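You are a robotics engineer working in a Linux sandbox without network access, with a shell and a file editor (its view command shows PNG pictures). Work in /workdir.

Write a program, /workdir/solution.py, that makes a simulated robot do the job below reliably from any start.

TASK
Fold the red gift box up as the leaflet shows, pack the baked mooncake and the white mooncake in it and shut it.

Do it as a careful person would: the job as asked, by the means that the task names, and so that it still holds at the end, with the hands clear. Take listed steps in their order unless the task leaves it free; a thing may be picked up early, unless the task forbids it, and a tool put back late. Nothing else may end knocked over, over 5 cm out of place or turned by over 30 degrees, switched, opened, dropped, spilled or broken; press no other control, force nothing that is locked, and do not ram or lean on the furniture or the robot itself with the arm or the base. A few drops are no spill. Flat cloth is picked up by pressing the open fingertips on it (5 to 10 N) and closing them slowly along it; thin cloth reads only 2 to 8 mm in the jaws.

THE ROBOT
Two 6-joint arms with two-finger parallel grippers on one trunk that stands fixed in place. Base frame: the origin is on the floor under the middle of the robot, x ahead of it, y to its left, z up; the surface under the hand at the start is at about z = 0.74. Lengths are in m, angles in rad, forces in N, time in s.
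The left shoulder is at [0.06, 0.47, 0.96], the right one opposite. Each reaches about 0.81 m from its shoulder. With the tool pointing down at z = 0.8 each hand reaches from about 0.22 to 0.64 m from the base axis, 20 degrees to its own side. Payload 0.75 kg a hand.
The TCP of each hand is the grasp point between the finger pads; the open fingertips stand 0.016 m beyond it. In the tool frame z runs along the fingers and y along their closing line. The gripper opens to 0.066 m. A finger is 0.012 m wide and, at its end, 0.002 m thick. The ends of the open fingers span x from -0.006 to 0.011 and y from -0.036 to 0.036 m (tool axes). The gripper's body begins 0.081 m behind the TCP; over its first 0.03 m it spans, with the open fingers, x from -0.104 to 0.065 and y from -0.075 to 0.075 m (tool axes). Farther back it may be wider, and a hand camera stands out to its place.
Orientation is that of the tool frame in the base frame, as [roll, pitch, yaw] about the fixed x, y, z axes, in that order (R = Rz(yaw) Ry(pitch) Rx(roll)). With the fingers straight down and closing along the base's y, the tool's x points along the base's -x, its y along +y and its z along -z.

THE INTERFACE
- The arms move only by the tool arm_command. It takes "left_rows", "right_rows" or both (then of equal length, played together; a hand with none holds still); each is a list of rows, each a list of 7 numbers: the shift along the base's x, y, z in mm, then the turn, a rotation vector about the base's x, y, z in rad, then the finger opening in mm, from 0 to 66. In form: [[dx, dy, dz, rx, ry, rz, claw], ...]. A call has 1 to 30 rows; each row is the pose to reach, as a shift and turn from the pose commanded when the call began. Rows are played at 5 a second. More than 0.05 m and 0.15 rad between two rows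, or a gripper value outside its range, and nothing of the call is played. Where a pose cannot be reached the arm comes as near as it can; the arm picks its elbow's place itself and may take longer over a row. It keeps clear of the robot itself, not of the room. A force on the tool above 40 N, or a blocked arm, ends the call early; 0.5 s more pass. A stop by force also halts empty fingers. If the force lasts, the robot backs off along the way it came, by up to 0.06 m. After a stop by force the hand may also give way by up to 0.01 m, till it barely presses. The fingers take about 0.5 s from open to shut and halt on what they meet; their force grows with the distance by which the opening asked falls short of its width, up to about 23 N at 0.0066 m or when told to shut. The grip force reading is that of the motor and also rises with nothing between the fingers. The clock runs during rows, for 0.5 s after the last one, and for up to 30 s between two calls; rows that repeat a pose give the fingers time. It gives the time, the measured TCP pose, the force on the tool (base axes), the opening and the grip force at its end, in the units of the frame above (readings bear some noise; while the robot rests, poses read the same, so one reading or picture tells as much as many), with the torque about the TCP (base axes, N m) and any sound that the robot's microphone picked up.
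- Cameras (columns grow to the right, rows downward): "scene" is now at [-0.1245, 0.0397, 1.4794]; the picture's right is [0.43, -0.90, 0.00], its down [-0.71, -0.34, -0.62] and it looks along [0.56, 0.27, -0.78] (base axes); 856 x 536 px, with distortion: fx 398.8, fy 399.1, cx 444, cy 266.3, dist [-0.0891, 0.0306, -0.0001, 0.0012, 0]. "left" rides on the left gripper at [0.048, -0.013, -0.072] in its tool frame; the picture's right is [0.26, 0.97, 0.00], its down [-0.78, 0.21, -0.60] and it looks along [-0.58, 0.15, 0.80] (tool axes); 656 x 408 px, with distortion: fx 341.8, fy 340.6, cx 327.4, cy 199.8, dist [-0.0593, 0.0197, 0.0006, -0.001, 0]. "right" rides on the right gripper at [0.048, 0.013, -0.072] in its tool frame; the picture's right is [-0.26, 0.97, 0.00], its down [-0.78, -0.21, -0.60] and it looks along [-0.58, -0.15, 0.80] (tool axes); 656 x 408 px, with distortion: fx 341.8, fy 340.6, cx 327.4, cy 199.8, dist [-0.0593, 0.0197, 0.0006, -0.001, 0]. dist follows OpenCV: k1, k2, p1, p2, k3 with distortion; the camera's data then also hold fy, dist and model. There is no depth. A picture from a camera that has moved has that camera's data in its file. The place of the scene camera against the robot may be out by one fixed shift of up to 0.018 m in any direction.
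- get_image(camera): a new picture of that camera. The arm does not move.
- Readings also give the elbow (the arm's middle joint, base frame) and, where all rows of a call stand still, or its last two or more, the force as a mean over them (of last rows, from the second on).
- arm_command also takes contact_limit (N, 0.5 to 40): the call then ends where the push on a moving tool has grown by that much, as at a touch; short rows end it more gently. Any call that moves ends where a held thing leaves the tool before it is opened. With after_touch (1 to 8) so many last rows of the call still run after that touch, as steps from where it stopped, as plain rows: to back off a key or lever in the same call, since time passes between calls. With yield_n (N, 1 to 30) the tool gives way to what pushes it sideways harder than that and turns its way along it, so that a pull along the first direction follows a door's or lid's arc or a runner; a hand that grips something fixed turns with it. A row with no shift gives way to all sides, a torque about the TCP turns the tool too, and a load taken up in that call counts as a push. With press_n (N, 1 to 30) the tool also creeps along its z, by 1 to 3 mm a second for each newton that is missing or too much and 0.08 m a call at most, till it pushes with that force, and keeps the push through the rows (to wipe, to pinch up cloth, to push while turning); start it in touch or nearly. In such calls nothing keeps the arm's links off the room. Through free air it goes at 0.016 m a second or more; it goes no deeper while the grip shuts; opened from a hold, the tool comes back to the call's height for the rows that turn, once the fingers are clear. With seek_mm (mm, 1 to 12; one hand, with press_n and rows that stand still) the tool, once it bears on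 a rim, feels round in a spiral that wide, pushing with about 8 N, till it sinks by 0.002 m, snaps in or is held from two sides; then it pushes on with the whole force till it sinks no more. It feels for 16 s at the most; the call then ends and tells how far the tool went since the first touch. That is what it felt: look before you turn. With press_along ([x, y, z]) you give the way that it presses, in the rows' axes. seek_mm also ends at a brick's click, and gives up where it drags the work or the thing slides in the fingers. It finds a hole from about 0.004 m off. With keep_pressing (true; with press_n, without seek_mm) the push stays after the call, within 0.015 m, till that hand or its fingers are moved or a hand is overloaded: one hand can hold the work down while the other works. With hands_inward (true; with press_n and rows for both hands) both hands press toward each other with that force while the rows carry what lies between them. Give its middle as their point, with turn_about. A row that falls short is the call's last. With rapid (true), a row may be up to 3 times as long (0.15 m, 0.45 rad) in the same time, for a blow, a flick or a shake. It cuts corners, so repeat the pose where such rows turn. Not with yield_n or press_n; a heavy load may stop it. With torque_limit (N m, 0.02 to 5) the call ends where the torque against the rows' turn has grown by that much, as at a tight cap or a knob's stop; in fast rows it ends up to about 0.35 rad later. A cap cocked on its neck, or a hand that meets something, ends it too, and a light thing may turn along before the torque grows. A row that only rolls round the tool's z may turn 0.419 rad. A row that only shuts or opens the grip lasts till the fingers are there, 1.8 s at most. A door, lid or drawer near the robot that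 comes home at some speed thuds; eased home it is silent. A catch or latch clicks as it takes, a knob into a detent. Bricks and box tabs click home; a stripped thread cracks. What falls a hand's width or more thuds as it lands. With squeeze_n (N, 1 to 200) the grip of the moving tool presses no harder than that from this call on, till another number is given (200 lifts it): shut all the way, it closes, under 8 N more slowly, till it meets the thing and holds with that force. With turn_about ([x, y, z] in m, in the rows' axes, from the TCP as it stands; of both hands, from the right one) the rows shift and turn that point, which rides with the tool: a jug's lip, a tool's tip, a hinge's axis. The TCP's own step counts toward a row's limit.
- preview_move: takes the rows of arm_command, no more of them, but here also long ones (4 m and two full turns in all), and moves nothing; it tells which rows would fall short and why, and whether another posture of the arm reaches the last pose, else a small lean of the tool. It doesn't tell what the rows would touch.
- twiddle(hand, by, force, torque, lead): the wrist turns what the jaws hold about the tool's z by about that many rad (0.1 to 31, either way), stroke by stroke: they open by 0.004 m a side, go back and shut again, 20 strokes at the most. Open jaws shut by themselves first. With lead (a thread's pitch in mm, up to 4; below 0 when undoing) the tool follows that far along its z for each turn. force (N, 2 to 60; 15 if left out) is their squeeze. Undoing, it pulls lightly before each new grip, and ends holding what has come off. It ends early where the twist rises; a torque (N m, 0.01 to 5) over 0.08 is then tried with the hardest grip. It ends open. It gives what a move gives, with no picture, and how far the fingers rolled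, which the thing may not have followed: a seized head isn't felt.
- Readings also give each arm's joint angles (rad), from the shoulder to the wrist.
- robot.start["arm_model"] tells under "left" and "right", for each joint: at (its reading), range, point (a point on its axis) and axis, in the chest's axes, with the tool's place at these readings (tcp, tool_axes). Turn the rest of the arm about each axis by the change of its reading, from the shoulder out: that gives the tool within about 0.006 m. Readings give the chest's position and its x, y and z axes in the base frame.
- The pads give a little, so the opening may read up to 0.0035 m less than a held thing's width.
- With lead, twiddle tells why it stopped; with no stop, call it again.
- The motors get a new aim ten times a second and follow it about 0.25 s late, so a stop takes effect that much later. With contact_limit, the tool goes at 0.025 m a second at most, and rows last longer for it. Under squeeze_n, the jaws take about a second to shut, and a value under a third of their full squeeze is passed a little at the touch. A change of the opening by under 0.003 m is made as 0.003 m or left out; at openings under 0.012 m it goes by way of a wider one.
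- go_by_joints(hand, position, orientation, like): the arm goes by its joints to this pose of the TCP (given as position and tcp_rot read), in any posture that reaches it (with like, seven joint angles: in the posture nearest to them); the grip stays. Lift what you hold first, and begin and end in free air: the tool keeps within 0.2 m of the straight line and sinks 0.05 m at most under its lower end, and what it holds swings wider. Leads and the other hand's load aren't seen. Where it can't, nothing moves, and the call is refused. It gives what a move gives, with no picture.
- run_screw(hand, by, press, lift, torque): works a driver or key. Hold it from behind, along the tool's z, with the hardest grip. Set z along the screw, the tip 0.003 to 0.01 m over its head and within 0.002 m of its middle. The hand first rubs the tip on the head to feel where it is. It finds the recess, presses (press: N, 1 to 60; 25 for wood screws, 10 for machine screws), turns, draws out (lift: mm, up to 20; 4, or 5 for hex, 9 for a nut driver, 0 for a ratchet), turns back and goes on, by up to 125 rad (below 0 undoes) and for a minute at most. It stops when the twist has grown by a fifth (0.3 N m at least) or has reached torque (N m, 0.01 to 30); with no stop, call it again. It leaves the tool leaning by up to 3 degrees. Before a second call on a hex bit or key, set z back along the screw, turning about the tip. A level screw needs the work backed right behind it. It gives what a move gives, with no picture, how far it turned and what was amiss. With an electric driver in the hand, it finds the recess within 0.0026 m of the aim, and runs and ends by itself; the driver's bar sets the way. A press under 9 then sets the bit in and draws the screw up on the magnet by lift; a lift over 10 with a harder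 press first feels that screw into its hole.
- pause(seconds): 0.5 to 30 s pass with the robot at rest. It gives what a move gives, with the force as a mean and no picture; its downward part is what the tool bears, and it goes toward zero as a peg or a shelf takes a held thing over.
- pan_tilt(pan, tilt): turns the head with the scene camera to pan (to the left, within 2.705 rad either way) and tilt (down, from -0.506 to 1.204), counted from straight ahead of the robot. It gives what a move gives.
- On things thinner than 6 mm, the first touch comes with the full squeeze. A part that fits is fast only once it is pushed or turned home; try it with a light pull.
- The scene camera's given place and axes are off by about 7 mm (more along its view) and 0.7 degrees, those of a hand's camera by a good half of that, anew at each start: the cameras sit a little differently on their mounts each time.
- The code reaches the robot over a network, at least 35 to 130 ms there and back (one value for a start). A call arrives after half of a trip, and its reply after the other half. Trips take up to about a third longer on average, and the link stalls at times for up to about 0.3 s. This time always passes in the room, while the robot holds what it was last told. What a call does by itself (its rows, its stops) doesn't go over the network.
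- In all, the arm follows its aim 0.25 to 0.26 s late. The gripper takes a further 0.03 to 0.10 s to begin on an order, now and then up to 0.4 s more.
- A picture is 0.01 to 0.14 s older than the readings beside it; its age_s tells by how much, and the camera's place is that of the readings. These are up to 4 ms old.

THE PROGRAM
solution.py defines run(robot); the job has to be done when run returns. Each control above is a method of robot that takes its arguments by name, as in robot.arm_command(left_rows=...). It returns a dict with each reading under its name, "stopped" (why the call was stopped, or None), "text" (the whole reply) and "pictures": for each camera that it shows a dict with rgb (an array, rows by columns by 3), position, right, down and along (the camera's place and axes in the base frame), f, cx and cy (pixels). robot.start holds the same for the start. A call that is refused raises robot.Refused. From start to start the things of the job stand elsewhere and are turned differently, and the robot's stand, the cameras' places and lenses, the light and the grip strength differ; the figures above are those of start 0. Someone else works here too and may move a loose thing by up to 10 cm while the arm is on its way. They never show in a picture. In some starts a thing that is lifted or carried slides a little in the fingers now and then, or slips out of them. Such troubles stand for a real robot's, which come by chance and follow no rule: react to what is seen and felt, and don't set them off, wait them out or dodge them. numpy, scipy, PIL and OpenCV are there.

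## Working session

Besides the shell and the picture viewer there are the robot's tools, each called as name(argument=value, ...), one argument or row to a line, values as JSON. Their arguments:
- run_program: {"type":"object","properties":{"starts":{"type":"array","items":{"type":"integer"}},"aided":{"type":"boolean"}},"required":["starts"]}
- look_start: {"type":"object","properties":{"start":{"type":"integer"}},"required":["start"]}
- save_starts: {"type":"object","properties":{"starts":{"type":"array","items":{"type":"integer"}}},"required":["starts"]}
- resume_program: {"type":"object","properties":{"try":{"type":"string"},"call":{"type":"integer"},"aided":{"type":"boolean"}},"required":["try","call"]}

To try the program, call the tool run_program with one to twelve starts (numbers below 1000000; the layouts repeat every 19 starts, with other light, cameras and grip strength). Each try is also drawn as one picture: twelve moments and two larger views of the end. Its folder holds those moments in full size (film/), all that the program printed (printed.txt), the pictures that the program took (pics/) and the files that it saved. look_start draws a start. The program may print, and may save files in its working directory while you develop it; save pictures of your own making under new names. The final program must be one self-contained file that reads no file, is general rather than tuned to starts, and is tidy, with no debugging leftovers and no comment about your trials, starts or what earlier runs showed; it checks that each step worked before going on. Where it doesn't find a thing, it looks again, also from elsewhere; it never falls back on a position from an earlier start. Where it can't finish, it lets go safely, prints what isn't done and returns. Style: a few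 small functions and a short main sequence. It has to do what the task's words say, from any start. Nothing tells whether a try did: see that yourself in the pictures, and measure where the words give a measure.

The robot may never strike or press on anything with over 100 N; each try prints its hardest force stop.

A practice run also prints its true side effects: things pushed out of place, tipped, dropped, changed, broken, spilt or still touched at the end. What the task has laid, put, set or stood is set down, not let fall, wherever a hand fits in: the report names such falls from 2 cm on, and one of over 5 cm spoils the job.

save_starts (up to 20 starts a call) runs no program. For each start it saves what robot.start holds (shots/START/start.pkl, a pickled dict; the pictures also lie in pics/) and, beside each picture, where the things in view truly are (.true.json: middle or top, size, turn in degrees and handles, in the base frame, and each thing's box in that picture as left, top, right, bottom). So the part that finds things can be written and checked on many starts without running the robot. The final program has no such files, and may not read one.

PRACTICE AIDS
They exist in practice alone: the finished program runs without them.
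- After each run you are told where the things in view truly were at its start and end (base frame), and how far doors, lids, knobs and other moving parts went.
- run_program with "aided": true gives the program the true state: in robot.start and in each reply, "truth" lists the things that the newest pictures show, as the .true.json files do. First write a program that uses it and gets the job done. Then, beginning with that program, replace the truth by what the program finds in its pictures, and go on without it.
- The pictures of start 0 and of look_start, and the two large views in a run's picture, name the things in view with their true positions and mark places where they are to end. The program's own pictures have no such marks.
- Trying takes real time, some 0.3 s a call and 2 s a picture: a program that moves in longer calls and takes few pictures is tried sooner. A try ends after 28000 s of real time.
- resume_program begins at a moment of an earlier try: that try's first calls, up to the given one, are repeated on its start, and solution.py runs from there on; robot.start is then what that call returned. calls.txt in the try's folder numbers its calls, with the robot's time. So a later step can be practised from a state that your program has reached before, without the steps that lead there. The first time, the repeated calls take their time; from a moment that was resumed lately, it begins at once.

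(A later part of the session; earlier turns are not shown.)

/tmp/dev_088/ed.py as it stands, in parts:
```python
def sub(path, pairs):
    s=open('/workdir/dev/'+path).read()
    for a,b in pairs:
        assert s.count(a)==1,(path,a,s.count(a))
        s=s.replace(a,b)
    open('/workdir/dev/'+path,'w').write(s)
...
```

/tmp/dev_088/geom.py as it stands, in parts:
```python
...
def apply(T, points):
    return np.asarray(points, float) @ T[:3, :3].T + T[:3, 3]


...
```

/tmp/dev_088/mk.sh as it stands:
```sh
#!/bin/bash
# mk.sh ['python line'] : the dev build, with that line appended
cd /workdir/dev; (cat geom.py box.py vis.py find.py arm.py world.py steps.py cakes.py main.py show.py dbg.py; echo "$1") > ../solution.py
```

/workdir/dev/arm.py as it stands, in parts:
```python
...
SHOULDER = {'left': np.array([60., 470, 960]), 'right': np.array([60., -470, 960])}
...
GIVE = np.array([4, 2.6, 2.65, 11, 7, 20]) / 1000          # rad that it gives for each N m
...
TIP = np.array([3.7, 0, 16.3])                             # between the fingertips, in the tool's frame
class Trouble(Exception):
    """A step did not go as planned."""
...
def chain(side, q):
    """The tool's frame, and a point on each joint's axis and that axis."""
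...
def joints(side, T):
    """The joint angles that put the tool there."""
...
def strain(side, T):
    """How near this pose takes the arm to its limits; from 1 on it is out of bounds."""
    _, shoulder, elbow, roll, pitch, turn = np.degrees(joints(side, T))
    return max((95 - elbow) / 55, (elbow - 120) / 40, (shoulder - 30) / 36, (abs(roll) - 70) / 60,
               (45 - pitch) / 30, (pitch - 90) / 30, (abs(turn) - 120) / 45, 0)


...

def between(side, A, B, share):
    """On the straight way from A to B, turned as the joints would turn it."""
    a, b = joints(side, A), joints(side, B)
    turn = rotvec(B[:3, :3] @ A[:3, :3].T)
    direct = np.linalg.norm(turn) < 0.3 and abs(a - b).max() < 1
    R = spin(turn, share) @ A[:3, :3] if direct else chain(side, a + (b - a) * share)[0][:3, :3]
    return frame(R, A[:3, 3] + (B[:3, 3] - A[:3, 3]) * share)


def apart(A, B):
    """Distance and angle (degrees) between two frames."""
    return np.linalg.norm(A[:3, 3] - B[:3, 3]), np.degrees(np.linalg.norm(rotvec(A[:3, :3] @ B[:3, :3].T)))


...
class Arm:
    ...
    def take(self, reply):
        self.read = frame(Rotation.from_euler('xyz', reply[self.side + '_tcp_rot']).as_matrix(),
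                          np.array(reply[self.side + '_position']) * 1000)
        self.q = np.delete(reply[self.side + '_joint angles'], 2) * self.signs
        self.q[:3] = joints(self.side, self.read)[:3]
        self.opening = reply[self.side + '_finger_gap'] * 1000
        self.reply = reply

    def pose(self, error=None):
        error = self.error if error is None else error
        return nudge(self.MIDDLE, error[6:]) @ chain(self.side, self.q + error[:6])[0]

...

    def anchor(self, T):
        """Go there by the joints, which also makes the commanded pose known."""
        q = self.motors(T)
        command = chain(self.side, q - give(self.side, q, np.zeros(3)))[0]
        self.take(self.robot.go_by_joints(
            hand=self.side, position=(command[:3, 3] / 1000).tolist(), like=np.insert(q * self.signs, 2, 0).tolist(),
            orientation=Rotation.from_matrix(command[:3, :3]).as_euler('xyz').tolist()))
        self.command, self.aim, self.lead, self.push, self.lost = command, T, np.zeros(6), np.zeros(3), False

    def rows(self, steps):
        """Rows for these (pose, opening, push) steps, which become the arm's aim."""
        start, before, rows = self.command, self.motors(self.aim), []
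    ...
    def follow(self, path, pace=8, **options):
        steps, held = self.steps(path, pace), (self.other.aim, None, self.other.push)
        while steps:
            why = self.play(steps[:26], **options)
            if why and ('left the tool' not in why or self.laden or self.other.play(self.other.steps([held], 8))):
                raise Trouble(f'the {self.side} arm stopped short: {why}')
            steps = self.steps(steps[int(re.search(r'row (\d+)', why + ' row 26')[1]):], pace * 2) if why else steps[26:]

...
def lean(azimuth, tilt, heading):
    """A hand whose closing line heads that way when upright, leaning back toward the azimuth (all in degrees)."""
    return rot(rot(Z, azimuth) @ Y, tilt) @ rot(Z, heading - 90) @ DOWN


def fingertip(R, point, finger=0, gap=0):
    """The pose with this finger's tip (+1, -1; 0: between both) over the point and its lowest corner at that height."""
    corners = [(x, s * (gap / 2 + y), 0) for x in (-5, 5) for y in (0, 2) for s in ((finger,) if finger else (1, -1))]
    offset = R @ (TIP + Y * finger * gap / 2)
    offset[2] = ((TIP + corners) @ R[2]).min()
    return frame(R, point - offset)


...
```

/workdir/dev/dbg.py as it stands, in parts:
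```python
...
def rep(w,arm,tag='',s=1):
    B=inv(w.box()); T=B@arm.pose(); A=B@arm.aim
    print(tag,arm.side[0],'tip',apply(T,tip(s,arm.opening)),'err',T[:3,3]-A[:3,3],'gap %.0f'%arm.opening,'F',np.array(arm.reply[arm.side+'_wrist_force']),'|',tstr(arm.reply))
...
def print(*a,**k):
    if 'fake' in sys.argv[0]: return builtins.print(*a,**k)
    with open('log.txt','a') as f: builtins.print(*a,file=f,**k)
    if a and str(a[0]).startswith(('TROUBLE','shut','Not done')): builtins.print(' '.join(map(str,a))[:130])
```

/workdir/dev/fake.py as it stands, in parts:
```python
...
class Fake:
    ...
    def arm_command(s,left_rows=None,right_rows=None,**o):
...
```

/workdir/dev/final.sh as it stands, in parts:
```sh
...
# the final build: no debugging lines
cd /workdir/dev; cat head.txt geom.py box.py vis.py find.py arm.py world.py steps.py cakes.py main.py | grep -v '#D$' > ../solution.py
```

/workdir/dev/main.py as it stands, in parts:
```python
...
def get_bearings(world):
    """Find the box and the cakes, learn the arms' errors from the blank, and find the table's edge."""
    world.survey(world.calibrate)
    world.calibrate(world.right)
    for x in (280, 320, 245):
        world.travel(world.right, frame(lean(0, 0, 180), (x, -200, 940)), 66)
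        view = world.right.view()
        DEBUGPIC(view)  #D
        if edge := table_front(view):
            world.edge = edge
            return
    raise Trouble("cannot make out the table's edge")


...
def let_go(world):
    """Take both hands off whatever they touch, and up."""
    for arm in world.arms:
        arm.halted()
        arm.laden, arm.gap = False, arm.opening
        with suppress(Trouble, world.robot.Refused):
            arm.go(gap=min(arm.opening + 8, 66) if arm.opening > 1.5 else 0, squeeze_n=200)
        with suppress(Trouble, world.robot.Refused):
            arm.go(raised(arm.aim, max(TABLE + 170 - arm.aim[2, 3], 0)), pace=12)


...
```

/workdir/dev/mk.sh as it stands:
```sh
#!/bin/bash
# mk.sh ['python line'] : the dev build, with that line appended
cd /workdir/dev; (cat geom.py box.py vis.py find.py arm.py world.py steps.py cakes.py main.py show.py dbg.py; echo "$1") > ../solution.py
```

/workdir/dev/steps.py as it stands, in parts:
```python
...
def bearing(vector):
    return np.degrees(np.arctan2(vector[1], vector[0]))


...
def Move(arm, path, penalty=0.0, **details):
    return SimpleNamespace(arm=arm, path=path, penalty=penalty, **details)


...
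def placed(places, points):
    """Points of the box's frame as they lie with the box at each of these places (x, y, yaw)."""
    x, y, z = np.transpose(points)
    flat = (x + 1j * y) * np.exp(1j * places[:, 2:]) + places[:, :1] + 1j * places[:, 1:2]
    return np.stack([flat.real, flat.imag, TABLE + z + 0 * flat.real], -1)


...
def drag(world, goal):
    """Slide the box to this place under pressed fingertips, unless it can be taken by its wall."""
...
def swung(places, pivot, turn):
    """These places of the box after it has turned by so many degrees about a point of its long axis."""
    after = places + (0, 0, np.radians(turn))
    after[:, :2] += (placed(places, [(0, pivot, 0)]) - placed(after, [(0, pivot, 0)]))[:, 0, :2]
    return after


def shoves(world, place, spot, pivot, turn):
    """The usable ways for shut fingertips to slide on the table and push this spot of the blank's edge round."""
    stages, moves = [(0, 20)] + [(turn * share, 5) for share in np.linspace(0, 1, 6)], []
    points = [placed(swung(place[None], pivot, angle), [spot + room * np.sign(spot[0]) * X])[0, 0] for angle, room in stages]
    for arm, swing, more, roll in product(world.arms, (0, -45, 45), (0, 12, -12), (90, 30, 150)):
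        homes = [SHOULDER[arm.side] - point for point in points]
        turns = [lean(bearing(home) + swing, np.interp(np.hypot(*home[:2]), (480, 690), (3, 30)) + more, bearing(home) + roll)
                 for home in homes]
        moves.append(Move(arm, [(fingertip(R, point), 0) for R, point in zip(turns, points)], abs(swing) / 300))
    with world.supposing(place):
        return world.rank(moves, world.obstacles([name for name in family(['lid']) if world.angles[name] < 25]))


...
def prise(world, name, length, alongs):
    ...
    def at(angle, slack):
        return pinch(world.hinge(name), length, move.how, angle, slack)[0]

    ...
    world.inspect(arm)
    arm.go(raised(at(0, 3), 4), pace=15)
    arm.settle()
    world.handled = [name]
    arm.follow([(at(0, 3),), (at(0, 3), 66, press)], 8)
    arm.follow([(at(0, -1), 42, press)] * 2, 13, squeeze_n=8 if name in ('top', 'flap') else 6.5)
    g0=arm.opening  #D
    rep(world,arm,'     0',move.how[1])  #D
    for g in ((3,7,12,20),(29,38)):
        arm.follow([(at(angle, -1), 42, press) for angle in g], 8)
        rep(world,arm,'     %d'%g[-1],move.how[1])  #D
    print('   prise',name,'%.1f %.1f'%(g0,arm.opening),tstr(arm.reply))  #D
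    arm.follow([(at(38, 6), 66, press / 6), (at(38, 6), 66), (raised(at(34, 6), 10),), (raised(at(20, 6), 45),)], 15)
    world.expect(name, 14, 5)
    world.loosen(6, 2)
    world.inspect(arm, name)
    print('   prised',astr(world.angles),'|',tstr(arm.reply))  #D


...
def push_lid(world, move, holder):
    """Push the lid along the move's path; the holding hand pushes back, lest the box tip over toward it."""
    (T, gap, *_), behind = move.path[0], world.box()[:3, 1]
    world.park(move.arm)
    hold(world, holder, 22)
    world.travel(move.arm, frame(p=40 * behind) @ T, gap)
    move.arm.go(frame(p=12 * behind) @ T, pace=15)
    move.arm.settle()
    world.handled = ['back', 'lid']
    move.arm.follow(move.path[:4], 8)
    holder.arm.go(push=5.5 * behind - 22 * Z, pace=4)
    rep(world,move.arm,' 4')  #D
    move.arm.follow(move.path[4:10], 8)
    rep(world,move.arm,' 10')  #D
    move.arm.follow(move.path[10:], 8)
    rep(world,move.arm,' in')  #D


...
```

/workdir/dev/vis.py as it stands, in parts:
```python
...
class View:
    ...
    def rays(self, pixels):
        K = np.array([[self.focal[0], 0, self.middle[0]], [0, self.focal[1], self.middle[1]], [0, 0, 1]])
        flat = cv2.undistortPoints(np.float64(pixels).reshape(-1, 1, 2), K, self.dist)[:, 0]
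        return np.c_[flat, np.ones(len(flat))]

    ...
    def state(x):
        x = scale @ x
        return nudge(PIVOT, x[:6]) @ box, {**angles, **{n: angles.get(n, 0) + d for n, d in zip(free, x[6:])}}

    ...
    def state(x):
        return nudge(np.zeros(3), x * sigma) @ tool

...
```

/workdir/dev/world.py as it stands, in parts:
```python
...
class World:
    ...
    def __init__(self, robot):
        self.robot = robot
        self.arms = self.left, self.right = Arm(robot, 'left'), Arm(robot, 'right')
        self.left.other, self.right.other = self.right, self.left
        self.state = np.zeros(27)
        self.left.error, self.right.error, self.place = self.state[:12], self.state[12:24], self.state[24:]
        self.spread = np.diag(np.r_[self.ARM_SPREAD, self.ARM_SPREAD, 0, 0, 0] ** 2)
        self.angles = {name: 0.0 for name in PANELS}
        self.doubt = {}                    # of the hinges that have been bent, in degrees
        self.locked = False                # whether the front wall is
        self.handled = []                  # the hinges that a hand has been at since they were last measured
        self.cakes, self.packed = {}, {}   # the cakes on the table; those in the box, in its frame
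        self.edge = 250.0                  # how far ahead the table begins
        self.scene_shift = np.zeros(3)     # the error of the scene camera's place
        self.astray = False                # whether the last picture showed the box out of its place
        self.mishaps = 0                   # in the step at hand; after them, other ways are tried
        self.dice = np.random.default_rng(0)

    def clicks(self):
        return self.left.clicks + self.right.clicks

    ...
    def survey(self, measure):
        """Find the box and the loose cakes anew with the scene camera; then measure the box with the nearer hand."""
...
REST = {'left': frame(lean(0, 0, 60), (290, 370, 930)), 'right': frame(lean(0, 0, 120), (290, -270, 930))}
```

```bash
cd /workdir; dev/mk.sh; cat > /tmp/d.py <<'E'
import sys; sys.argv=['fake']; sys.path.insert(0,'/workdir'); from solution import *
def digging(side, A, B):
    tool, points, axes = chain(side, joints(side, A))
    J = np.cross(axes, apply(tool, TIP) - points)
    force = np.linalg.solve(J.T @ (GIVE[:, None] * J), apply(B, TIP) - apply(A, TIP))
    return -force[2] / np.linalg.norm(force[:2])
for tag,place,spot,pivot,turn in [('17 jam',(361,194,122),(77,-138),121,-20),('17 ok lag21',(361,194,103),(77,-138),121,-20),('11 jam',(347,121,128),(77,-138),121,-20),('11 ok trailing',(325,70,142),(77,-138),121,-20),('11 ok lag10',(358,174,112),(77,-138),121,-20),('15 jam',(505,287,-102),(-77,-138),121,35),('15 ok lag22',(510,277,-100),(-77,-138),121,20),('lag17',(368,272,80),(77,-138),121,-20)]:
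    place=np.array([*place[:2],np.radians(place[2])]); spot=np.array([*spot,0.])
    stages=[(0, 20)] + [(turn * share, 5) for share in np.linspace(0, 1, 6)]
    points = [placed(swung(place[None], pivot, angle), [spot + room * np.sign(spot[0]) * X])[0, 0] for angle, room in stages]
    for more in (0,-12,-24):
        homes=[SHOULDER['left']-p for p in points]
        P=[fingertip(lean(bearing(h),np.interp(np.hypot(*h[:2]),(480,690),(3,30))+more,bearing(h)+90),p) for h,p in zip(homes,points)]
        print(tag,more,[round(digging('left',A,B),2) for A,B in zip(P,P[1:])],'reach %.0f %.0f'%(np.hypot(*homes[0][:2]),np.hypot(*homes[-1][:2])),'strain %.2f'%max(strain('left',T) for T in P))
E
python3 /tmp/d.py | sed 's/np.float64//g'
```

```text
17 jam 0 [(0.84), (0.91), (0.86), (0.82), (0.78), (0.74)] reach 386 481 strain 1.33
17 jam -12 [(0.68), (0.74), (0.7), (0.67), (0.64), (0.61)] reach 386 481 strain 1.33
17 jam -24 [(0.49), (0.53), (0.52), (0.5), (0.48), (0.46)] reach 386 481 strain 1.33
17 ok lag21 0 [(0.65), (0.75), (0.72), (0.68), (0.67), (0.66)] reach 440 517 strain 1.33
17 ok lag21 -12 [(0.53), (0.62), (0.59), (0.58), (0.57), (0.57)] reach 440 517 strain 1.33
17 ok lag21 -24 [(0.41), (0.46), (0.45), (0.44), (0.44), (0.44)] reach 440 517 strain 1.33
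11 jam 0 [(0.94), (0.94), (0.88), (0.83), (0.79), (0.74)] reach 385 491 strain 1.33
11 jam -12 [(0.76), (0.76), (0.72), (0.69), (0.65), (0.62)] reach 385 491 strain 1.33
11 jam -24 [(0.54), (0.55), (0.53), (0.51), (0.49), (0.47)] reach 385 491 strain 1.33
11 ok trailing 0 [(1.07), (0.99), (0.95), (0.91), (0.86), (0.81)] reach 358 467 strain 1.33
11 ok trailing -12 [(0.85), (0.79), (0.77), (0.74), (0.7), (0.67)] reach 358 467 strain 1.33
11 ok trailing -24 [(0.59), (0.56), (0.55), (0.54), (0.52), (0.5)] reach 358 467 strain 1.33
11 ok lag10 0 [(0.75), (0.82), (0.78), (0.74), (0.7), (0.69)] reach 419 508 strain 1.33
11 ok lag10 -12 [(0.61), (0.67), (0.64), (0.61), (0.59), (0.59)] reach 419 508 strain 1.33
11 ok lag10 -24 [(0.46), (0.5), (0.48), (0.46), (0.45), (0.45)] reach 419 508 strain 1.33
15 jam 0 [(-0.04), (-0.26), (-0.01), (0.23), (0.48), (0.69)] reach 335 375 strain 1.33
15 jam -12 [(-0.03), (-0.2), (-0.01), (0.18), (0.37), (0.55)] reach 335 375 strain 1.33
15 jam -24 [(-0.02), (-0.15), (-0.01), (0.13), (0.27), (0.39)] reach 335 375 strain 1.33
15 ok lag22 0 [(0.05), (-0.21), (-0.07), (0.08), (0.22), (0.36)] reach 339 349 strain 1.33
15 ok lag22 -12 [(0.04), (-0.17), (-0.05), (0.06), (0.17), (0.28)] reach 339 349 strain 1.33
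15 ok lag22 -24 [(0.03), (-0.12), (-0.04), (0.04), (0.13), (0.21)] reach 339 349 strain 1.33
lag17 0 [(0.16), (0.52), (0.5), (0.48), (0.46), (0.43)] reach 478 512 strain 1.33
lag17 -12 [(0.13), (0.44), (0.43), (0.41), (0.39), (0.37)] reach 478 512 strain 1.33
lag17 -24 [(0.11), (0.35), (0.34), (0.33), (0.31), (0.29)] reach 478 512 strain 1.33
```

```bash
cd /workdir/dev; cat ed.py; python3 - <<'E'
from ed import *
sub('arm.py',[
('''def between(side, A, B, share):''','''def wedging(side, A, B):
    """Fingertips that stick on their way from A to B: how hard the soft joints wedge them down, for each N of drag."""
    tool, points, axes = chain(side, joints(side, A))
    levers = np.cross(axes, apply(tool, TIP) - points)
    force = np.linalg.solve(levers.T * GIVE @ levers, apply(B, TIP) - apply(A, TIP))
    return -force[2] / np.linalg.norm(force[:2])


def between(side, A, B, share):'''),
('''    def anchor(self, T):
        """Go there by the joints, which also makes the commanded pose known."""
''','''    def bend_elbow(self):
        """A straight arm may fold the wrong way; swinging the hand in against the wrist's stop bends it the right way."""
        for _ in range(4):
            if self.reply[self.side + '_joint angles'][3] < 0.3:
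                _, points, axes = chain(self.side, self.q)
                rows = {self.side + '_rows': [[0, 0, 0, *map(float, 0.07 * i * axes[1]), 66] for i in range(1, 6)]}
                self.take(self.robot.arm_command(**rows, turn_about=((points[4] - self.read[:3, 3]) / 1000).tolist()))

    def anchor(self, T):
        """Go there by the joints, which also makes the commanded pose known."""
'''),
('''        self.command, self.aim, self.lead, self.push, self.lost = command, T, np.zeros(6), np.zeros(3), False
''','''        self.command, self.aim, self.lead, self.push, self.lost = command, T, np.zeros(6), np.zeros(3), False
        if self.reply['stopped'] or apart(T, self.pose())[0] > 25:
            raise Trouble(f'the {self.side} arm does not get to its aim')
'''),
])
sub('steps.py',[
('''(0, -45, 45), (0, 12, -12), (90, 30, 150)):''','''(0, -45, 45), (0, 12, -12, -24), (90, 30, 150)):'''),
('''        moves.append(Move(arm, [(fingertip(R, point), 0) for R, point in zip(turns, points)], abs(swing) / 300))
''','''        poses = [fingertip(R, point) for R, point in zip(turns, points)]
        wedge = max(wedging(arm.side, A, B) for A, B in zip(poses, poses[1:]))
        if wedge < 0.75:
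            moves.append(Move(arm, [(T, 0) for T in poses], abs(swing) / 300 + 2 * max(wedge - 0.5, 0)))
'''),
('''    for g in ((3,7,12,20),(29,38)):
        arm.follow([(at(angle, -1), 42, press) for angle in g], 8)
        rep(world,arm,'     %d'%g[-1],move.how[1])  #D
''','''    arm.follow([(at(angle, -1), 42, press) for angle in (3, 7, 12, 20, 29, 38, 38)], 8)
    rep(world,arm,'     38',move.how[1])  #D
'''),
('''    move.arm.follow(move.path[4:10], 8)
    rep(world,move.arm,' 10')  #D
    move.arm.follow(move.path[10:], 8)
''','''    move.arm.follow(move.path[4:], 8)
'''),
])
sub('world.py',[
('''        self.spread = np.diag(np.r_[self.ARM_SPREAD, self.ARM_SPREAD, 0, 0, 0] ** 2)
''','''        self.forget()
'''),
('''        self.scene_shift = np.zeros(3)     # the error of the scene camera's place
''',''),
('''    def clicks(self):
''','''    def forget(self):
        """Begin the estimate afresh."""
        self.state[:] = 0
        self.spread = np.diag(np.r_[self.ARM_SPREAD, self.ARM_SPREAD, 0, 0, 0] ** 2)
        self.scene_shift = np.zeros(3)     # the error of the scene camera's place

    def clicks(self):
'''),
])
sub('main.py',[
('''    world.survey(world.calibrate)
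''','''    world.forget()
    for arm in world.arms:
        arm.bend_elbow()
        arm.anchor(REST[arm.side])
    world.survey(world.calibrate)
'''),
('''    for arm in world.arms:
        if first: continue  #D
        arm.anchor(REST[arm.side])
''',''),
])
E
cat box.py vis.py find.py
```

```text
def sub(path, pairs):
    s=open('/workdir/dev/'+path).read()
    for a,b in pairs:
        assert s.count(a)==1,(path,a,s.count(a))
        s=s.replace(a,b)
    open('/workdir/dev/'+path,'w').write(s)
def cut(path,start,end,new):
    s=open('/workdir/dev/'+path).read(); i=s.index(start); j=s.index(end,i) if end else len(s)
    open('/workdir/dev/'+path,'w').write(s[:i]+new+s[j:])

# ---------------------------------------------------------------- the box
# Box frame: origin on the table under the middle of the bottom, y toward the lid.
CARD = 2.9


def mirrored(half):
    return half + [(-x, y) for x, y in reversed(half)]


def make_panels():
    """name: (parent, point on the hinge, direction away from the hinge, outline), lying flat."""
    panels = {
        'bottom': (None, (0, 0), (0, 1), mirrored([(81.5, -51.6), (81.5, 51.6)])),
        'front': ('bottom', (0, -51.6), (0, -1), mirrored([(82.7, -102.8), (82.7, -56), (81, -51.6)])),
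        'top': ('front', (0, -102.8), (0, -1), mirrored([(78.5, -109.6), (78.5, -102.8)])),
        'inner': ('top', (0, -109.6), (0, -1), mirrored(
            [(27.5, -157.8), (30, -160.8), (60, -160.8), (62.5, -157.8), (76.2, -157.8), (78.5, -109.6)])),
        'back': ('bottom', (0, 51.6), (0, 1), mirrored([(80.9, 51.6), (80.9, 102.6)])),
        'lid': ('back', (0, 102.6), (0, 1), mirrored([(76.9, 102.6), (76.9, 195.6)])),
        'flap': ('lid', (0, 195.6), (0, 1), mirrored([(71.5, 195.6), (60, 237.7)])),
    }
    for s, mark in ((1, '+'), (-1, '-')):
        for name, parent, hinge, away, outline in (
                ('side', 'bottom', (81.5, 0), (1, 0), [(81.5, -48.2), (132, -48.2), (132, 48.2), (81.5, 48.2)]),
                ('fear', 'side' + mark, (106, -48.2), (0, -1),
                 [(84.3, -48.2), (84.3, -107.3), (120, -107.3), (130.2, -87), (130.2, -48.2)]),
                ('bear', 'side' + mark, (106, 48.2), (0, 1),
                 [(130.2, 48.2), (130.2, 87), (119.5, 106.4), (84, 106.4), (84, 48.2)]),
                ('wing', 'lid', (76.9, 164.5), (1, 0),
                 [(76.9, 108.5), (84, 109.5), (92, 115), (101, 124), (108, 135), (119, 157), (119, 172), (76.9, 189.5)])):
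            panels[name + mark] = (parent, (s * hinge[0], hinge[1]), (s * away[0], away[1]),
                                   [(s * x, y) for x, y in outline][::s])
    return panels


PANELS = make_panels()
SLOTS = [[(s * x, y) for x, y in ((26, -47.2), (26, -42.3), (63, -42.3), (63, -47.2))][::s] for s in (1, -1)]


def fold(angles):
    """The frame of each panel in the box frame, at these hinge angles."""
    frames = {}
    for name, (parent, hinge, away, _) in PANELS.items():
        turn = rot(np.cross((*away, 0), Z), angles.get(name, 0))
        frames[name] = frames.get(parent, np.eye(4)) @ about(np.array((*hinge, CARD / 2)), turn)
    return frames


def family(names):
    """These panels and all that hang on them."""
    names = list(names)
    for name, (parent, *_) in PANELS.items():
        names += [name] * (parent in names)
    return names


def make_outline():
    """Points along all edges: panel, place, outward normal, and the crease on which each lies."""
    rows = []
    for name, (_, _, _, outline) in PANELS.items():
        for loop in [outline] + (SLOTS if name == 'bottom' else []):
            for a, b in zip(np.array(loop), np.roll(loop, -1, 0)):
                count = int(np.linalg.norm(b - a) / 3)
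                normal = np.cross((*unit(b - a), 0), Z) if count else None
                for point in np.linspace(a, b, count + 2)[1:-1]:
                    crease = [n for n, (parent, hinge, away, _) in PANELS.items() if parent and name in (n, parent)
                              and abs(np.dot(point - hinge, away)) < 0.1]
                    rows.append((name, (*point, CARD / 2), normal, crease[0] if crease else ''))
    return [np.array(column) for column in zip(*rows)]


def make_chart():
    """Which panel covers each square millimetre of the flat blank."""
    chart = np.full((500, 500), -1, np.int32)
    for i, (_, _, _, outline) in enumerate(PANELS.values()):
        cv2.fillPoly(chart, [np.int32(np.round(outline)) + 250], i)
    return chart


OUTLINE, CHART = make_outline(), make_chart()


def hidden(points, eye, frames):
    """Which of these points (box frame) lie behind a panel."""
    behind = np.zeros(len(points), bool)
    for i, T in enumerate(frames.values()):
        p, e = apply(inv(T), points) - Z * CARD / 2, apply(inv(T), eye) - Z * CARD / 2
        share = p[:, 2] / (p[:, 2] - e[2] + 1e-9)
        hit = np.clip(p + share[:, None] * (e - p) + 250.5, 0, 499).astype(int)
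        behind |= (share > 0) & (share < 1) & (abs(p[:, 2]) > 0.2) & (CHART[hit[:, 1], hit[:, 0]] == i)
    return behind


def visible_edges(eye, angles):
    """The edge points seen from the eye: their panels, places and normals in the panels' own frames."""
    names, points, normals, creases = OUTLINE
    frames, points = fold(angles), points.copy()
    keep = np.array([not c or angles.get(c, 0) > 40 for c in creases]) & (names != 'top')
    keep &= (names != creases) | ~np.isin(names, ('wing+', 'wing-', 'flap'))
    for name, T in frames.items():
        sight = apply(inv(T), eye) - points[names == name]
        points[names == name, 2] += CARD / 2 * np.sign(sight[:, 2])
        keep[names == name] &= abs(sight[:, 2]) > 0.12 * np.linalg.norm(sight, axis=1)
    keep &= ~hidden(carry(frames, names, points), eye, frames)
    return names[keep], points[keep], normals[keep]


def carry(frames, names, points):
    placed = np.empty_like(points)
    for name, T in frames.items():
        placed[names == name] = apply(T, points[names == name])
    return placed

# ---------------------------------------------------------------- pictures
PIVOT = np.array([0, 0, 100.0])            # near the fingertips, in a hand camera's frame


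class View:
    """A picture with its camera, and maps of what is red card and what is dark robot."""

    def __init__(self, picture):
        self.pose = frame(np.array([picture[k] for k in ('right', 'down', 'along')]).T,
                          np.array(picture['position']) * 1000)
        self.picture = picture  #D
        self.focal = np.array([picture['f'], picture.get('fy', picture['f'])])
        self.middle = np.array([picture['cx'], picture['cy']])
        self.dist = np.array(picture.get('dist', np.zeros(5)))
        self.rgb = cv2.GaussianBlur(np.float32(picture['rgb']), (0, 0), 0.8)
        self.log = np.log(self.rgb + 8)
        r, g, b = self.log.transpose(2, 0, 1)
        self.red = np.clip((r - g - np.maximum(g - b, 0) - 0.28) / 0.2, 0, 1)
        light = self.rgb.max(2)
        dark = (light < 0.5 * np.percentile(light, 97)) & (self.red < 0.3)
        self.dark = np.float32(cv2.morphologyEx(np.uint8(dark), cv2.MORPH_OPEN, np.ones((7, 7))))
        self.near_dark = cv2.dilate(self.dark, np.ones((7, 7)))

    def mask(self, points):
        """Take no notice of what lies within the outline of these points (base frame)."""
        outline = cv2.convexHull(np.int32(self.project(points)))
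        for image in (self.dark, self.near_dark):
            cv2.fillConvexPoly(image, outline, 1)

    def pixels(self, points):
        """Points in the camera's frame to pixels."""
        depth = np.maximum(points[..., 2], 5)
        x, y = np.clip(points[..., 0] / depth, -2, 2), np.clip(points[..., 1] / depth, -2, 2)
        k1, k2, p1, p2, _ = self.dist
        rr = x * x + y * y
        gain = 1 + k1 * rr + k2 * rr * rr
        return self.middle + self.focal * np.stack([x * gain + 2 * p1 * x * y + p2 * (rr + 2 * x * x),
                                                    y * gain + 2 * p2 * x * y + p1 * (rr + 2 * y * y)], -1)

    def project(self, points):
        """Points in the base frame to pixels."""
        return self.pixels(apply(inv(self.pose), points))

    def rays(self, pixels):
        K = np.array([[self.focal[0], 0, self.middle[0]], [0, self.focal[1], self.middle[1]], [0, 0, 1]])
        flat = cv2.undistortPoints(np.float64(pixels).reshape(-1, 1, 2), K, self.dist)[:, 0]
        return np.c_[flat, np.ones(len(flat))]

    def sample(self, image, pixels):
        return cv2.remap(image, np.float32(pixels), None, cv2.INTER_LINEAR, borderMode=cv2.BORDER_REPLICATE)

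    def holds(self, pixels, margin=3):
        return ((pixels > margin) & (pixels < np.array(self.red.shape[::-1]) - margin)).all(-1)

    def card_edges(self, pixels, normals, reach):
        """How strongly red card ends at each whole step along the normals, within the reach."""
        line = pixels[:, None] + np.arange(-reach - 4, reach + 5)[None, :, None] * normals[:, None]
        log, red, dark = (self.sample(image, line) for image in (self.log, self.red, self.dark))
        step = np.linalg.norm(log[:, 5:-3] - log[:, 3:-5], axis=2)
        return step * red[:, 2:-6] * (1 - np.maximum(dark[:, 8:], dark[:, 6:-2])) * self.holds(line[:, 4:-4])


def peaks(strength, floor):
    """For each row the offset of the best peak from the middle, near ones preferred, and whether there is one."""
    reach = strength.shape[1] // 2
    offsets = np.arange(-reach, reach + 1)
    a, b, c = strength[:, :-2], strength[:, 1:-1], strength[:, 2:]
    worth = np.where((b >= a) & (b > c) & (b > floor), np.minimum(b, 0.5), 0) * (1 - 0.7 * abs(offsets[1:-1]) / reach)
    rows, best = np.arange(len(b)), worth.argmax(1)
    a, b, c = a[rows, best], b[rows, best], c[rows, best]
    return offsets[best + 1] + 0.5 * (a - c) / np.minimum(a - 2 * b + c, -1e-6), worth[rows, best] > 0


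def image_edges(view, points, tangents, outward):
    """Pixels and outward image normals of edge points given in the camera's frame."""
    pixels = view.pixels(points)
    normals = (view.pixels(points + tangents) - pixels)[:, ::-1] * (1, -1)
    normals *= np.sign(((view.pixels(points + outward) - pixels) * normals).sum(1))[:, None]
    return pixels, normals / (np.linalg.norm(normals, axis=1)[:, None] + 1e-9)


def box_edges(view, box, angles, skip=(), masked=True):
    """The box's edges as they should appear; box is its frame in the camera's frame."""
    names, points, normals = visible_edges(inv(box)[:3, 3], angles)
    frames = {name: box @ T for name, T in fold(angles).items()}
    placed = carry(frames, names, points)
    pixels, across = image_edges(view, placed, carry(frames, names, points + np.cross(normals, Z)) - placed,
                                 carry(frames, names, points + normals) - placed)
    keep = view.holds(pixels) & (placed[:, 2] > 20) & ~np.isin(names, skip)
    if masked and keep.any():
        keep[keep] = view.sample(view.near_dark, pixels[keep, None])[:, 0] < 0.5
    return names[keep], points[keep], pixels[keep], across[keep]


def scan_hinge(view, box, angles, name, skip):
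    """The angle of this hinge that suits the picture best, whatever was expected."""
    def support(angle):
        _, _, pixels, normals = box_edges(view, box, {**angles, name: angle}, skip)
        strength = view.card_edges(pixels, normals, 3) * (1 - abs(np.arange(-3, 4)) / 8) if len(pixels) else np.zeros((0, 1))
        return (np.interp(strength.max(1), (0.03, 0.15), (-0.6, 0.6)).sum()) - min(abs(angle - angles[name]) / 8, 4)

    return max(np.arange(-56. if 'ear' in name else -4., 150, 2), key=support)


def fit_box(view, box, spread, angles, free, reaches, x, skip=()):
    """Move the box (a frame in the camera's frame) and its free hinges onto the picture's edges.

    spread is the covariance of its shift and turn about the fingertips, free the uncertainty of each
    free hinge. Gives that shift and turn, their covariance, the angles, and the share of edges found."""
    scale = scipy.linalg.block_diag(np.linalg.cholesky(spread), np.diag(list(free.values())))

    def state(x):
        x = scale @ x
        return nudge(PIVOT, x[:6]) @ box, {**angles, **{n: angles.get(n, 0) + d for n, d in zip(free, x[6:])}}

    def project(x):
        T, bends = state(x)
        return view.pixels(apply(T, carry(fold(bends), names, points)))

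    for reach in reaches:
        names, points, pixels, normals = box_edges(view, *state(x), skip)
        if len(names) < 10:
            return None
        offset, found = peaks(view.card_edges(pixels, normals, reach), 0.08)
        J = np.stack([((project(x + 0.01 * e) - pixels) * normals).sum(1) / 0.01 for e in np.eye(len(x))], 1)
        step, H = robust_step(J, offset, found, x, max(reach / 6, 0.6), 0.15)
        x += step
    good = found & (abs(offset - J @ step) < 1.5)
    spread = scale @ inv(H) @ scale.T
    return SimpleNamespace(step=(scale @ x)[:6], spread=spread[:6, :6], angles=state(x)[1],
                           doubt=dict(zip(free, np.sqrt(np.diag(spread)[6:]))),
                           support={n: np.where(found, 1, -2)[names == n].sum() for n in PANELS},
                           info=dict(pixels=pixels, res=offset - J @ step, found=found, names=names),  #D
                           count=good.sum(), share=good.mean(), box=state(x)[0])


def find_edges(view, box, spread, angles, doubt, unsure):
    """The best fit from several starts: first without the unsure hinges, which are then sought one by one."""
    wide = np.sqrt(np.trace(spread[:3, :3])) > 6 or any(d > 6 for n, d in doubt.items() if n not in unsure)
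    fit = None
    for seed in range(12):
        new = fit_box(view, box, spread, angles, doubt, (40, 40) * int(wide) + (24, 14, 8, 5, 3, 3),
                      np.random.default_rng(seed).normal(size=6 + len(doubt)) * (seed > 0), family(unsure))
        if new and (fit is None or new.count > fit.count):
            fit = new
        if fit and fit.share > 0.8 - 0.03 * seed:
            break
    if fit and unsure:
        angles = dict(fit.angles)
        for i, name in enumerate(unsure):
            angles[name] = scan_hinge(view, fit.box, angles, name, family(unsure[i + 1:]))
        start = np.r_[np.linalg.solve(np.linalg.cholesky(spread), fit.step), np.zeros(len(doubt))]
        fit = fit_box(view, box, spread, angles, {**doubt, **dict.fromkeys(unsure, 6)}, (8, 5, 3, 3), start)
    return fit


def finger_edges(gap):
    """Points, tangents and outward directions along the outline of both fingertips (tool frame)."""
    rows = []
    for side in (1, -1):
        a, b, a_up, b_up = (np.array([[8.75, 0.4, 16.85], [-1.3, 0, 15.95], [15, 13.55, -14], [-18.5, 4.6, -34]])
                            + Y * gap / 2) * (1, side, 1)
        for start, end, outward in ((a, a_up, X), (b, b_up, -X), (a, b, Z)):
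            rows += [(point, unit(end - start), outward) for point in np.linspace(start, end, 14)[2:-2]]
    return [np.array(column) for column in zip(*rows)]


def fit_fingers(view, tool, gap):
    """The tool's frame in the camera's frame, from the outline of the fingertips; None if they don't show."""
    points, tangents, outward = finger_edges(gap)
    sigma, x = np.array([4, 4, 5, 0.004, 0.004, 0.004]), np.zeros(6)

    def state(x):
        return nudge(np.zeros(3), x * sigma) @ tool

    for reach in (45, 45, 30, 15, 8, 4, 3):
        T = state(x)
        pixels, normals = image_edges(view, apply(T, points), tangents @ T[:3, :3].T, outward @ T[:3, :3].T)
        line = pixels[:, None] + np.arange(-reach - 4, reach + 5)[None, :, None] * normals[:, None]
        light, dark = view.sample(view.rgb.max(2), line), view.sample(view.dark, line)
        offset, found = peaks((light[:, 5:-3] - light[:, 3:-5]) / 200 * dark[:, :-8] * (1 - dark[:, 8:]), 0.08)
        J = np.stack([((view.pixels(apply(state(x + 0.01 * e), points)) - pixels) * normals).sum(1) / 0.01
                      for e in np.eye(6)], 1)
        step = robust_step(J, offset, found, x, max(reach / 5, 0.5))[0]
        x += step
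    return state(x) if (found & (abs(offset - J @ step) < 1)).mean() > 0.85 else None


def robust_step(J, offset, found, x, scale, worth=1.0):
    """A least-squares step that shrugs off false matches; x is in units of its own uncertainty."""
    step = np.zeros(len(x))
    for _ in range(8):
        weight = worth * found / (scale ** 2 + (offset - J @ step) ** 2)
        H = J.T @ (J * weight[:, None]) + np.eye(len(x))
        step = np.linalg.solve(H, J.T @ (weight * offset) - x)
    return step, H


def on_table(xs, ys):
    return np.stack(np.meshgrid(xs, ys, [TABLE], indexing='ij'), -1)[:, :, 0]


def redness(view, points):
    """For points in the base frame: 1 where red card shows, -1 where it does not, 0 where nothing can be told."""
    pixels = view.project(points)
    return (2 * view.sample(view.red, pixels) - 1) * (1 - view.sample(view.near_dark, pixels)) * view.holds(pixels)


def search_box(view, angles, yaws):
    """How well the box, folded like this, covers what is red where it does so best, and that place (x, y, yaw)."""
    ground, patch = on_table(np.arange(-100, 1000, 5), np.arange(-600, 850, 5)), on_table(*[np.arange(-280, 281, 5)] * 2)
    red, frames, found = np.float32(redness(view, ground)), fold(angles), []
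    for yaw in yaws:
        box = frame(spin(Z, yaw), Z * TABLE)
        eye = view.pose[:3, 3] - (420, 150, 0)
        shape = np.float32(hidden(apply(inv(box), patch.reshape(-1, 3)), apply(inv(box), eye), frames).reshape(patch.shape[:2]))
        match = cv2.matchTemplate(red, 2 * shape - cv2.dilate(shape, np.ones((7, 7))), cv2.TM_CCORR) / shape.sum()
        _, score, _, (column, row) = cv2.minMaxLoc(match)
        found.append((score, *ground[row + 56, column + 56, :2], yaw))
    print('search',['%.2f %d %d %.0f'%(a,b,c,np.degrees(d)) for a,b,c,d in (max(found),max(f for f in found if abs(wrapped(f[3]-max(found)[3]))>0.5))])  #D
    return max(found)


def misfit(view, box, angles):
    """The share of the picture that is red where this box (in the camera's frame) is not, or the other way round."""
    rows, columns = np.mgrid[6:view.red.shape[0]:8, 6:view.red.shape[1]:8].reshape(2, -1)
    rays, eye = view.rays(np.c_[columns, rows]) @ box[:3, :3], inv(box)[:3, 3]
    points = eye + rays * (eye[2] / np.maximum(-rays[:, 2:], 0.1))
    red, near = view.red[rows, columns], np.linalg.norm(points, axis=1) < 260
    return np.mean(np.where(hidden(points, eye, fold(angles)), red < 0.05, near & (red > 0.95)) & (view.near_dark[rows, columns] == 0))


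def roundness(view, centres):
    """How well the picture shows the outline of a cake that stands at each of these places, from -1 to 1."""
    out = np.array([rot(Z, angle) @ X for angle in range(0, 360, 12)])
    eye = view.pose[:3, 3]
    foot, top = (eye + (centres[:, None] + radius * out + height * Z - eye)
                 * ((eye[2] - TABLE) / (eye[2] - centres[:, 2] - height))[:, None, None] for radius, height in ((27.5, 1.5), (25.5, 28)))
    rim = np.where(((foot - top) * out).sum(2, keepdims=True) > 0, foot, top)
    across, along = (np.linalg.norm(view.sample(view.log, view.project(rim + step)) - view.sample(view.log, view.project(rim - step)), axis=2)
                     for step in (2 * out, 2 * np.cross(out, Z)))
    return ((across ** 2 - along ** 2) / (across ** 2 + along ** 2 + 0.04 ** 2) * view.holds(view.project(rim))).mean(1)


def search_cake(view, baked, around, reach, least=0.68):
    """Where the baked or the white cake stands, within this reach of a place; None if it does not show."""
    span = np.arange(-reach, reach + 1, 2.5)
    centres = around + on_table(span, span) - Z * TABLE
    likely = (centres[..., 0] > PLATFORM[0]) & (centres[..., 0] < 660)
    for spot in product((-11, 11), (-11, 11), (CAKE_HEIGHT,)):
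        pixels = view.project(centres + spot)
        r, _, b = np.moveaxis(view.sample(view.log, pixels), 2, 0)
        likely &= (view.sample(view.red, pixels) < 0.5) & (r - b > 0.5 if baked else (r - b < 0.4) & (view.sample(view.dark, pixels) < 0.5))
    centres = centres[likely]
    if not len(centres):
        return None
    scores = np.concatenate([roundness(view, centres[i:i + 9000]) for i in range(0, len(centres), 9000)])
    other=scores[np.linalg.norm(centres-centres[scores.argmax()],axis=1)>35]  #D
    span = np.arange(-4, 4.1, 0.5)
    centres = centres[scores.argmax()] + on_table(span, span).reshape(-1, 3) - Z * TABLE
    scores = roundness(view, centres)
    print('cake',baked,'%.2f %.2f'%(scores.max(),other.max(initial=0)))  #D
    return np.average(centres, 0, np.exp(scores * 15)) if scores.max() > least else None


def table_front(view):
    """How far ahead the table begins; None if its edge does not show."""
    ground = on_table(np.arange(140, 400, 2), np.arange(-200, 60, 4))
    pixels = view.project(ground)
    blue, seen = view.sample(view.log[..., 2], pixels), view.holds(pixels)
    rise = np.clip(blue[4:] - blue[:-4], -0.4, 0.4) * seen[4:] * seen[:-4]
    print('front',ground[rise.mean(1).argmax() + 2, 0, 0],'%.2f'%rise.mean(1).max(),'%.2f'%rise.mean(1)[abs(np.arange(len(rise))-rise.mean(1).argmax())>8].max())  #D
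    return ground[rise.mean(1).argmax() + 2, 0, 0] if rise.mean(1).max() > 0.12 else None
```

```bash
cd /workdir; dev/mk.sh; cat dev/ff.sh; timeout 550 dev/ff.sh 17 11 15 1 2>&1 | tail -30 | cut -c1-200
```

```text
#!/bin/bash
# offline runs, condensed
cd /tmp; for s in "$@"; do timeout 500 python3 -u /workdir/dev/fake.py $s > f$s.txt 2>&1 & done; wait; for s in "$@"; do echo "## $s"; grep -h "TROUBLE\|sim \|Error\|Not done\|plan  \|plan cake\|drag\|haul\|shove \[\|== " f$s.txt | grep -v "slide the\|plan shove" | sed 's/miss.*//; s/ cam [-0-9]*//g; s/ tilt [-0-9]* az [-0-9]*//g;s/ cost//g; s/lag.*\] \[/[/; s/ [a-z_]* [a-z+-]* *t=.*//; s/ [a-z_]* t=.*//; s/drag \[[^]]*\]/d/; s/shove \[[^]]*\]/s/; s/  */ /g' | awk '!/plan/ || /0\.[89]/' | cut -c1-100 | tr '\n' ';' ; echo; done
## 17
== 0;== 1; d to [459. 218.] ; s -35 to [433. 241.] ; d to [360. 190.] ; s -20 to [375. 151.] ; d to [369. 204.] ; s -20 to [370. 162.] ; d to [369. 274.] ; s -35 to [336. 209.] ; d to [369. 274.] ; s 
## 11
== 0;== 1; d to [315. 64.] ; s -35 to [358. 5.] ; d to [360. 176.] ; s -20 to [366. 134.] ; d to [378. 232.] ; s -20 to [370. 191.] ; d to [396. 274.] ; s -50 to [322. 203.] ; d to [351. 190.] ; s -19
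## 15
== 0;== 1; d to [387. 218.] ; s 20 to [378. 236.] ; d to [387. 162.] ; s 20 to [373. 176.] ; d to [405. 120.] ; s 34 to [373. 130.] ; d to [405. 50.] ;== 2; d to [405. 160.] ;== 3; d to [405. 50.] ;==
## 1
== 0;== 1; plan cake (340, 30) | r 0.85; d to [528. 288.] ; s 20 to [527. 246.] ; d to [537. 274.] ; s 20 to [551. 234.] ; d to [411. 176.] ; s 20 to [399. 191.] ; d to [438. 106.] ; s 41 to [400. 120
```

```bash
cd /tmp; for s in 17 11 15 1; do grep -E "TROUBLE|^sim|Error|Not done" f$s.txt | cut -c1-160; grep "plan shove" f$s.txt | awk '{printf "%s/%s ", $8,$10}'; echo; done
```

```text
sim 1173.5999999999997 calls 616 pics 121 cpu 194.9012897014618
18/-130 21/-19 9/-19 3/165 9/155 8/149 
sim 1149.5999999999997 calls 597 pics 113 cpu 184.99917578697205
21/-43 9/-22 3/163 9/163 15/138 
sim 1090.9999999999998 calls 565 pics 106 cpu 163.50037693977356
21/154 19/156 16/158 
sim 1135.7999999999995 calls 590 pics 112 cpu 178.55077719688416
3/170 9/-20 23/155 23/156 
```

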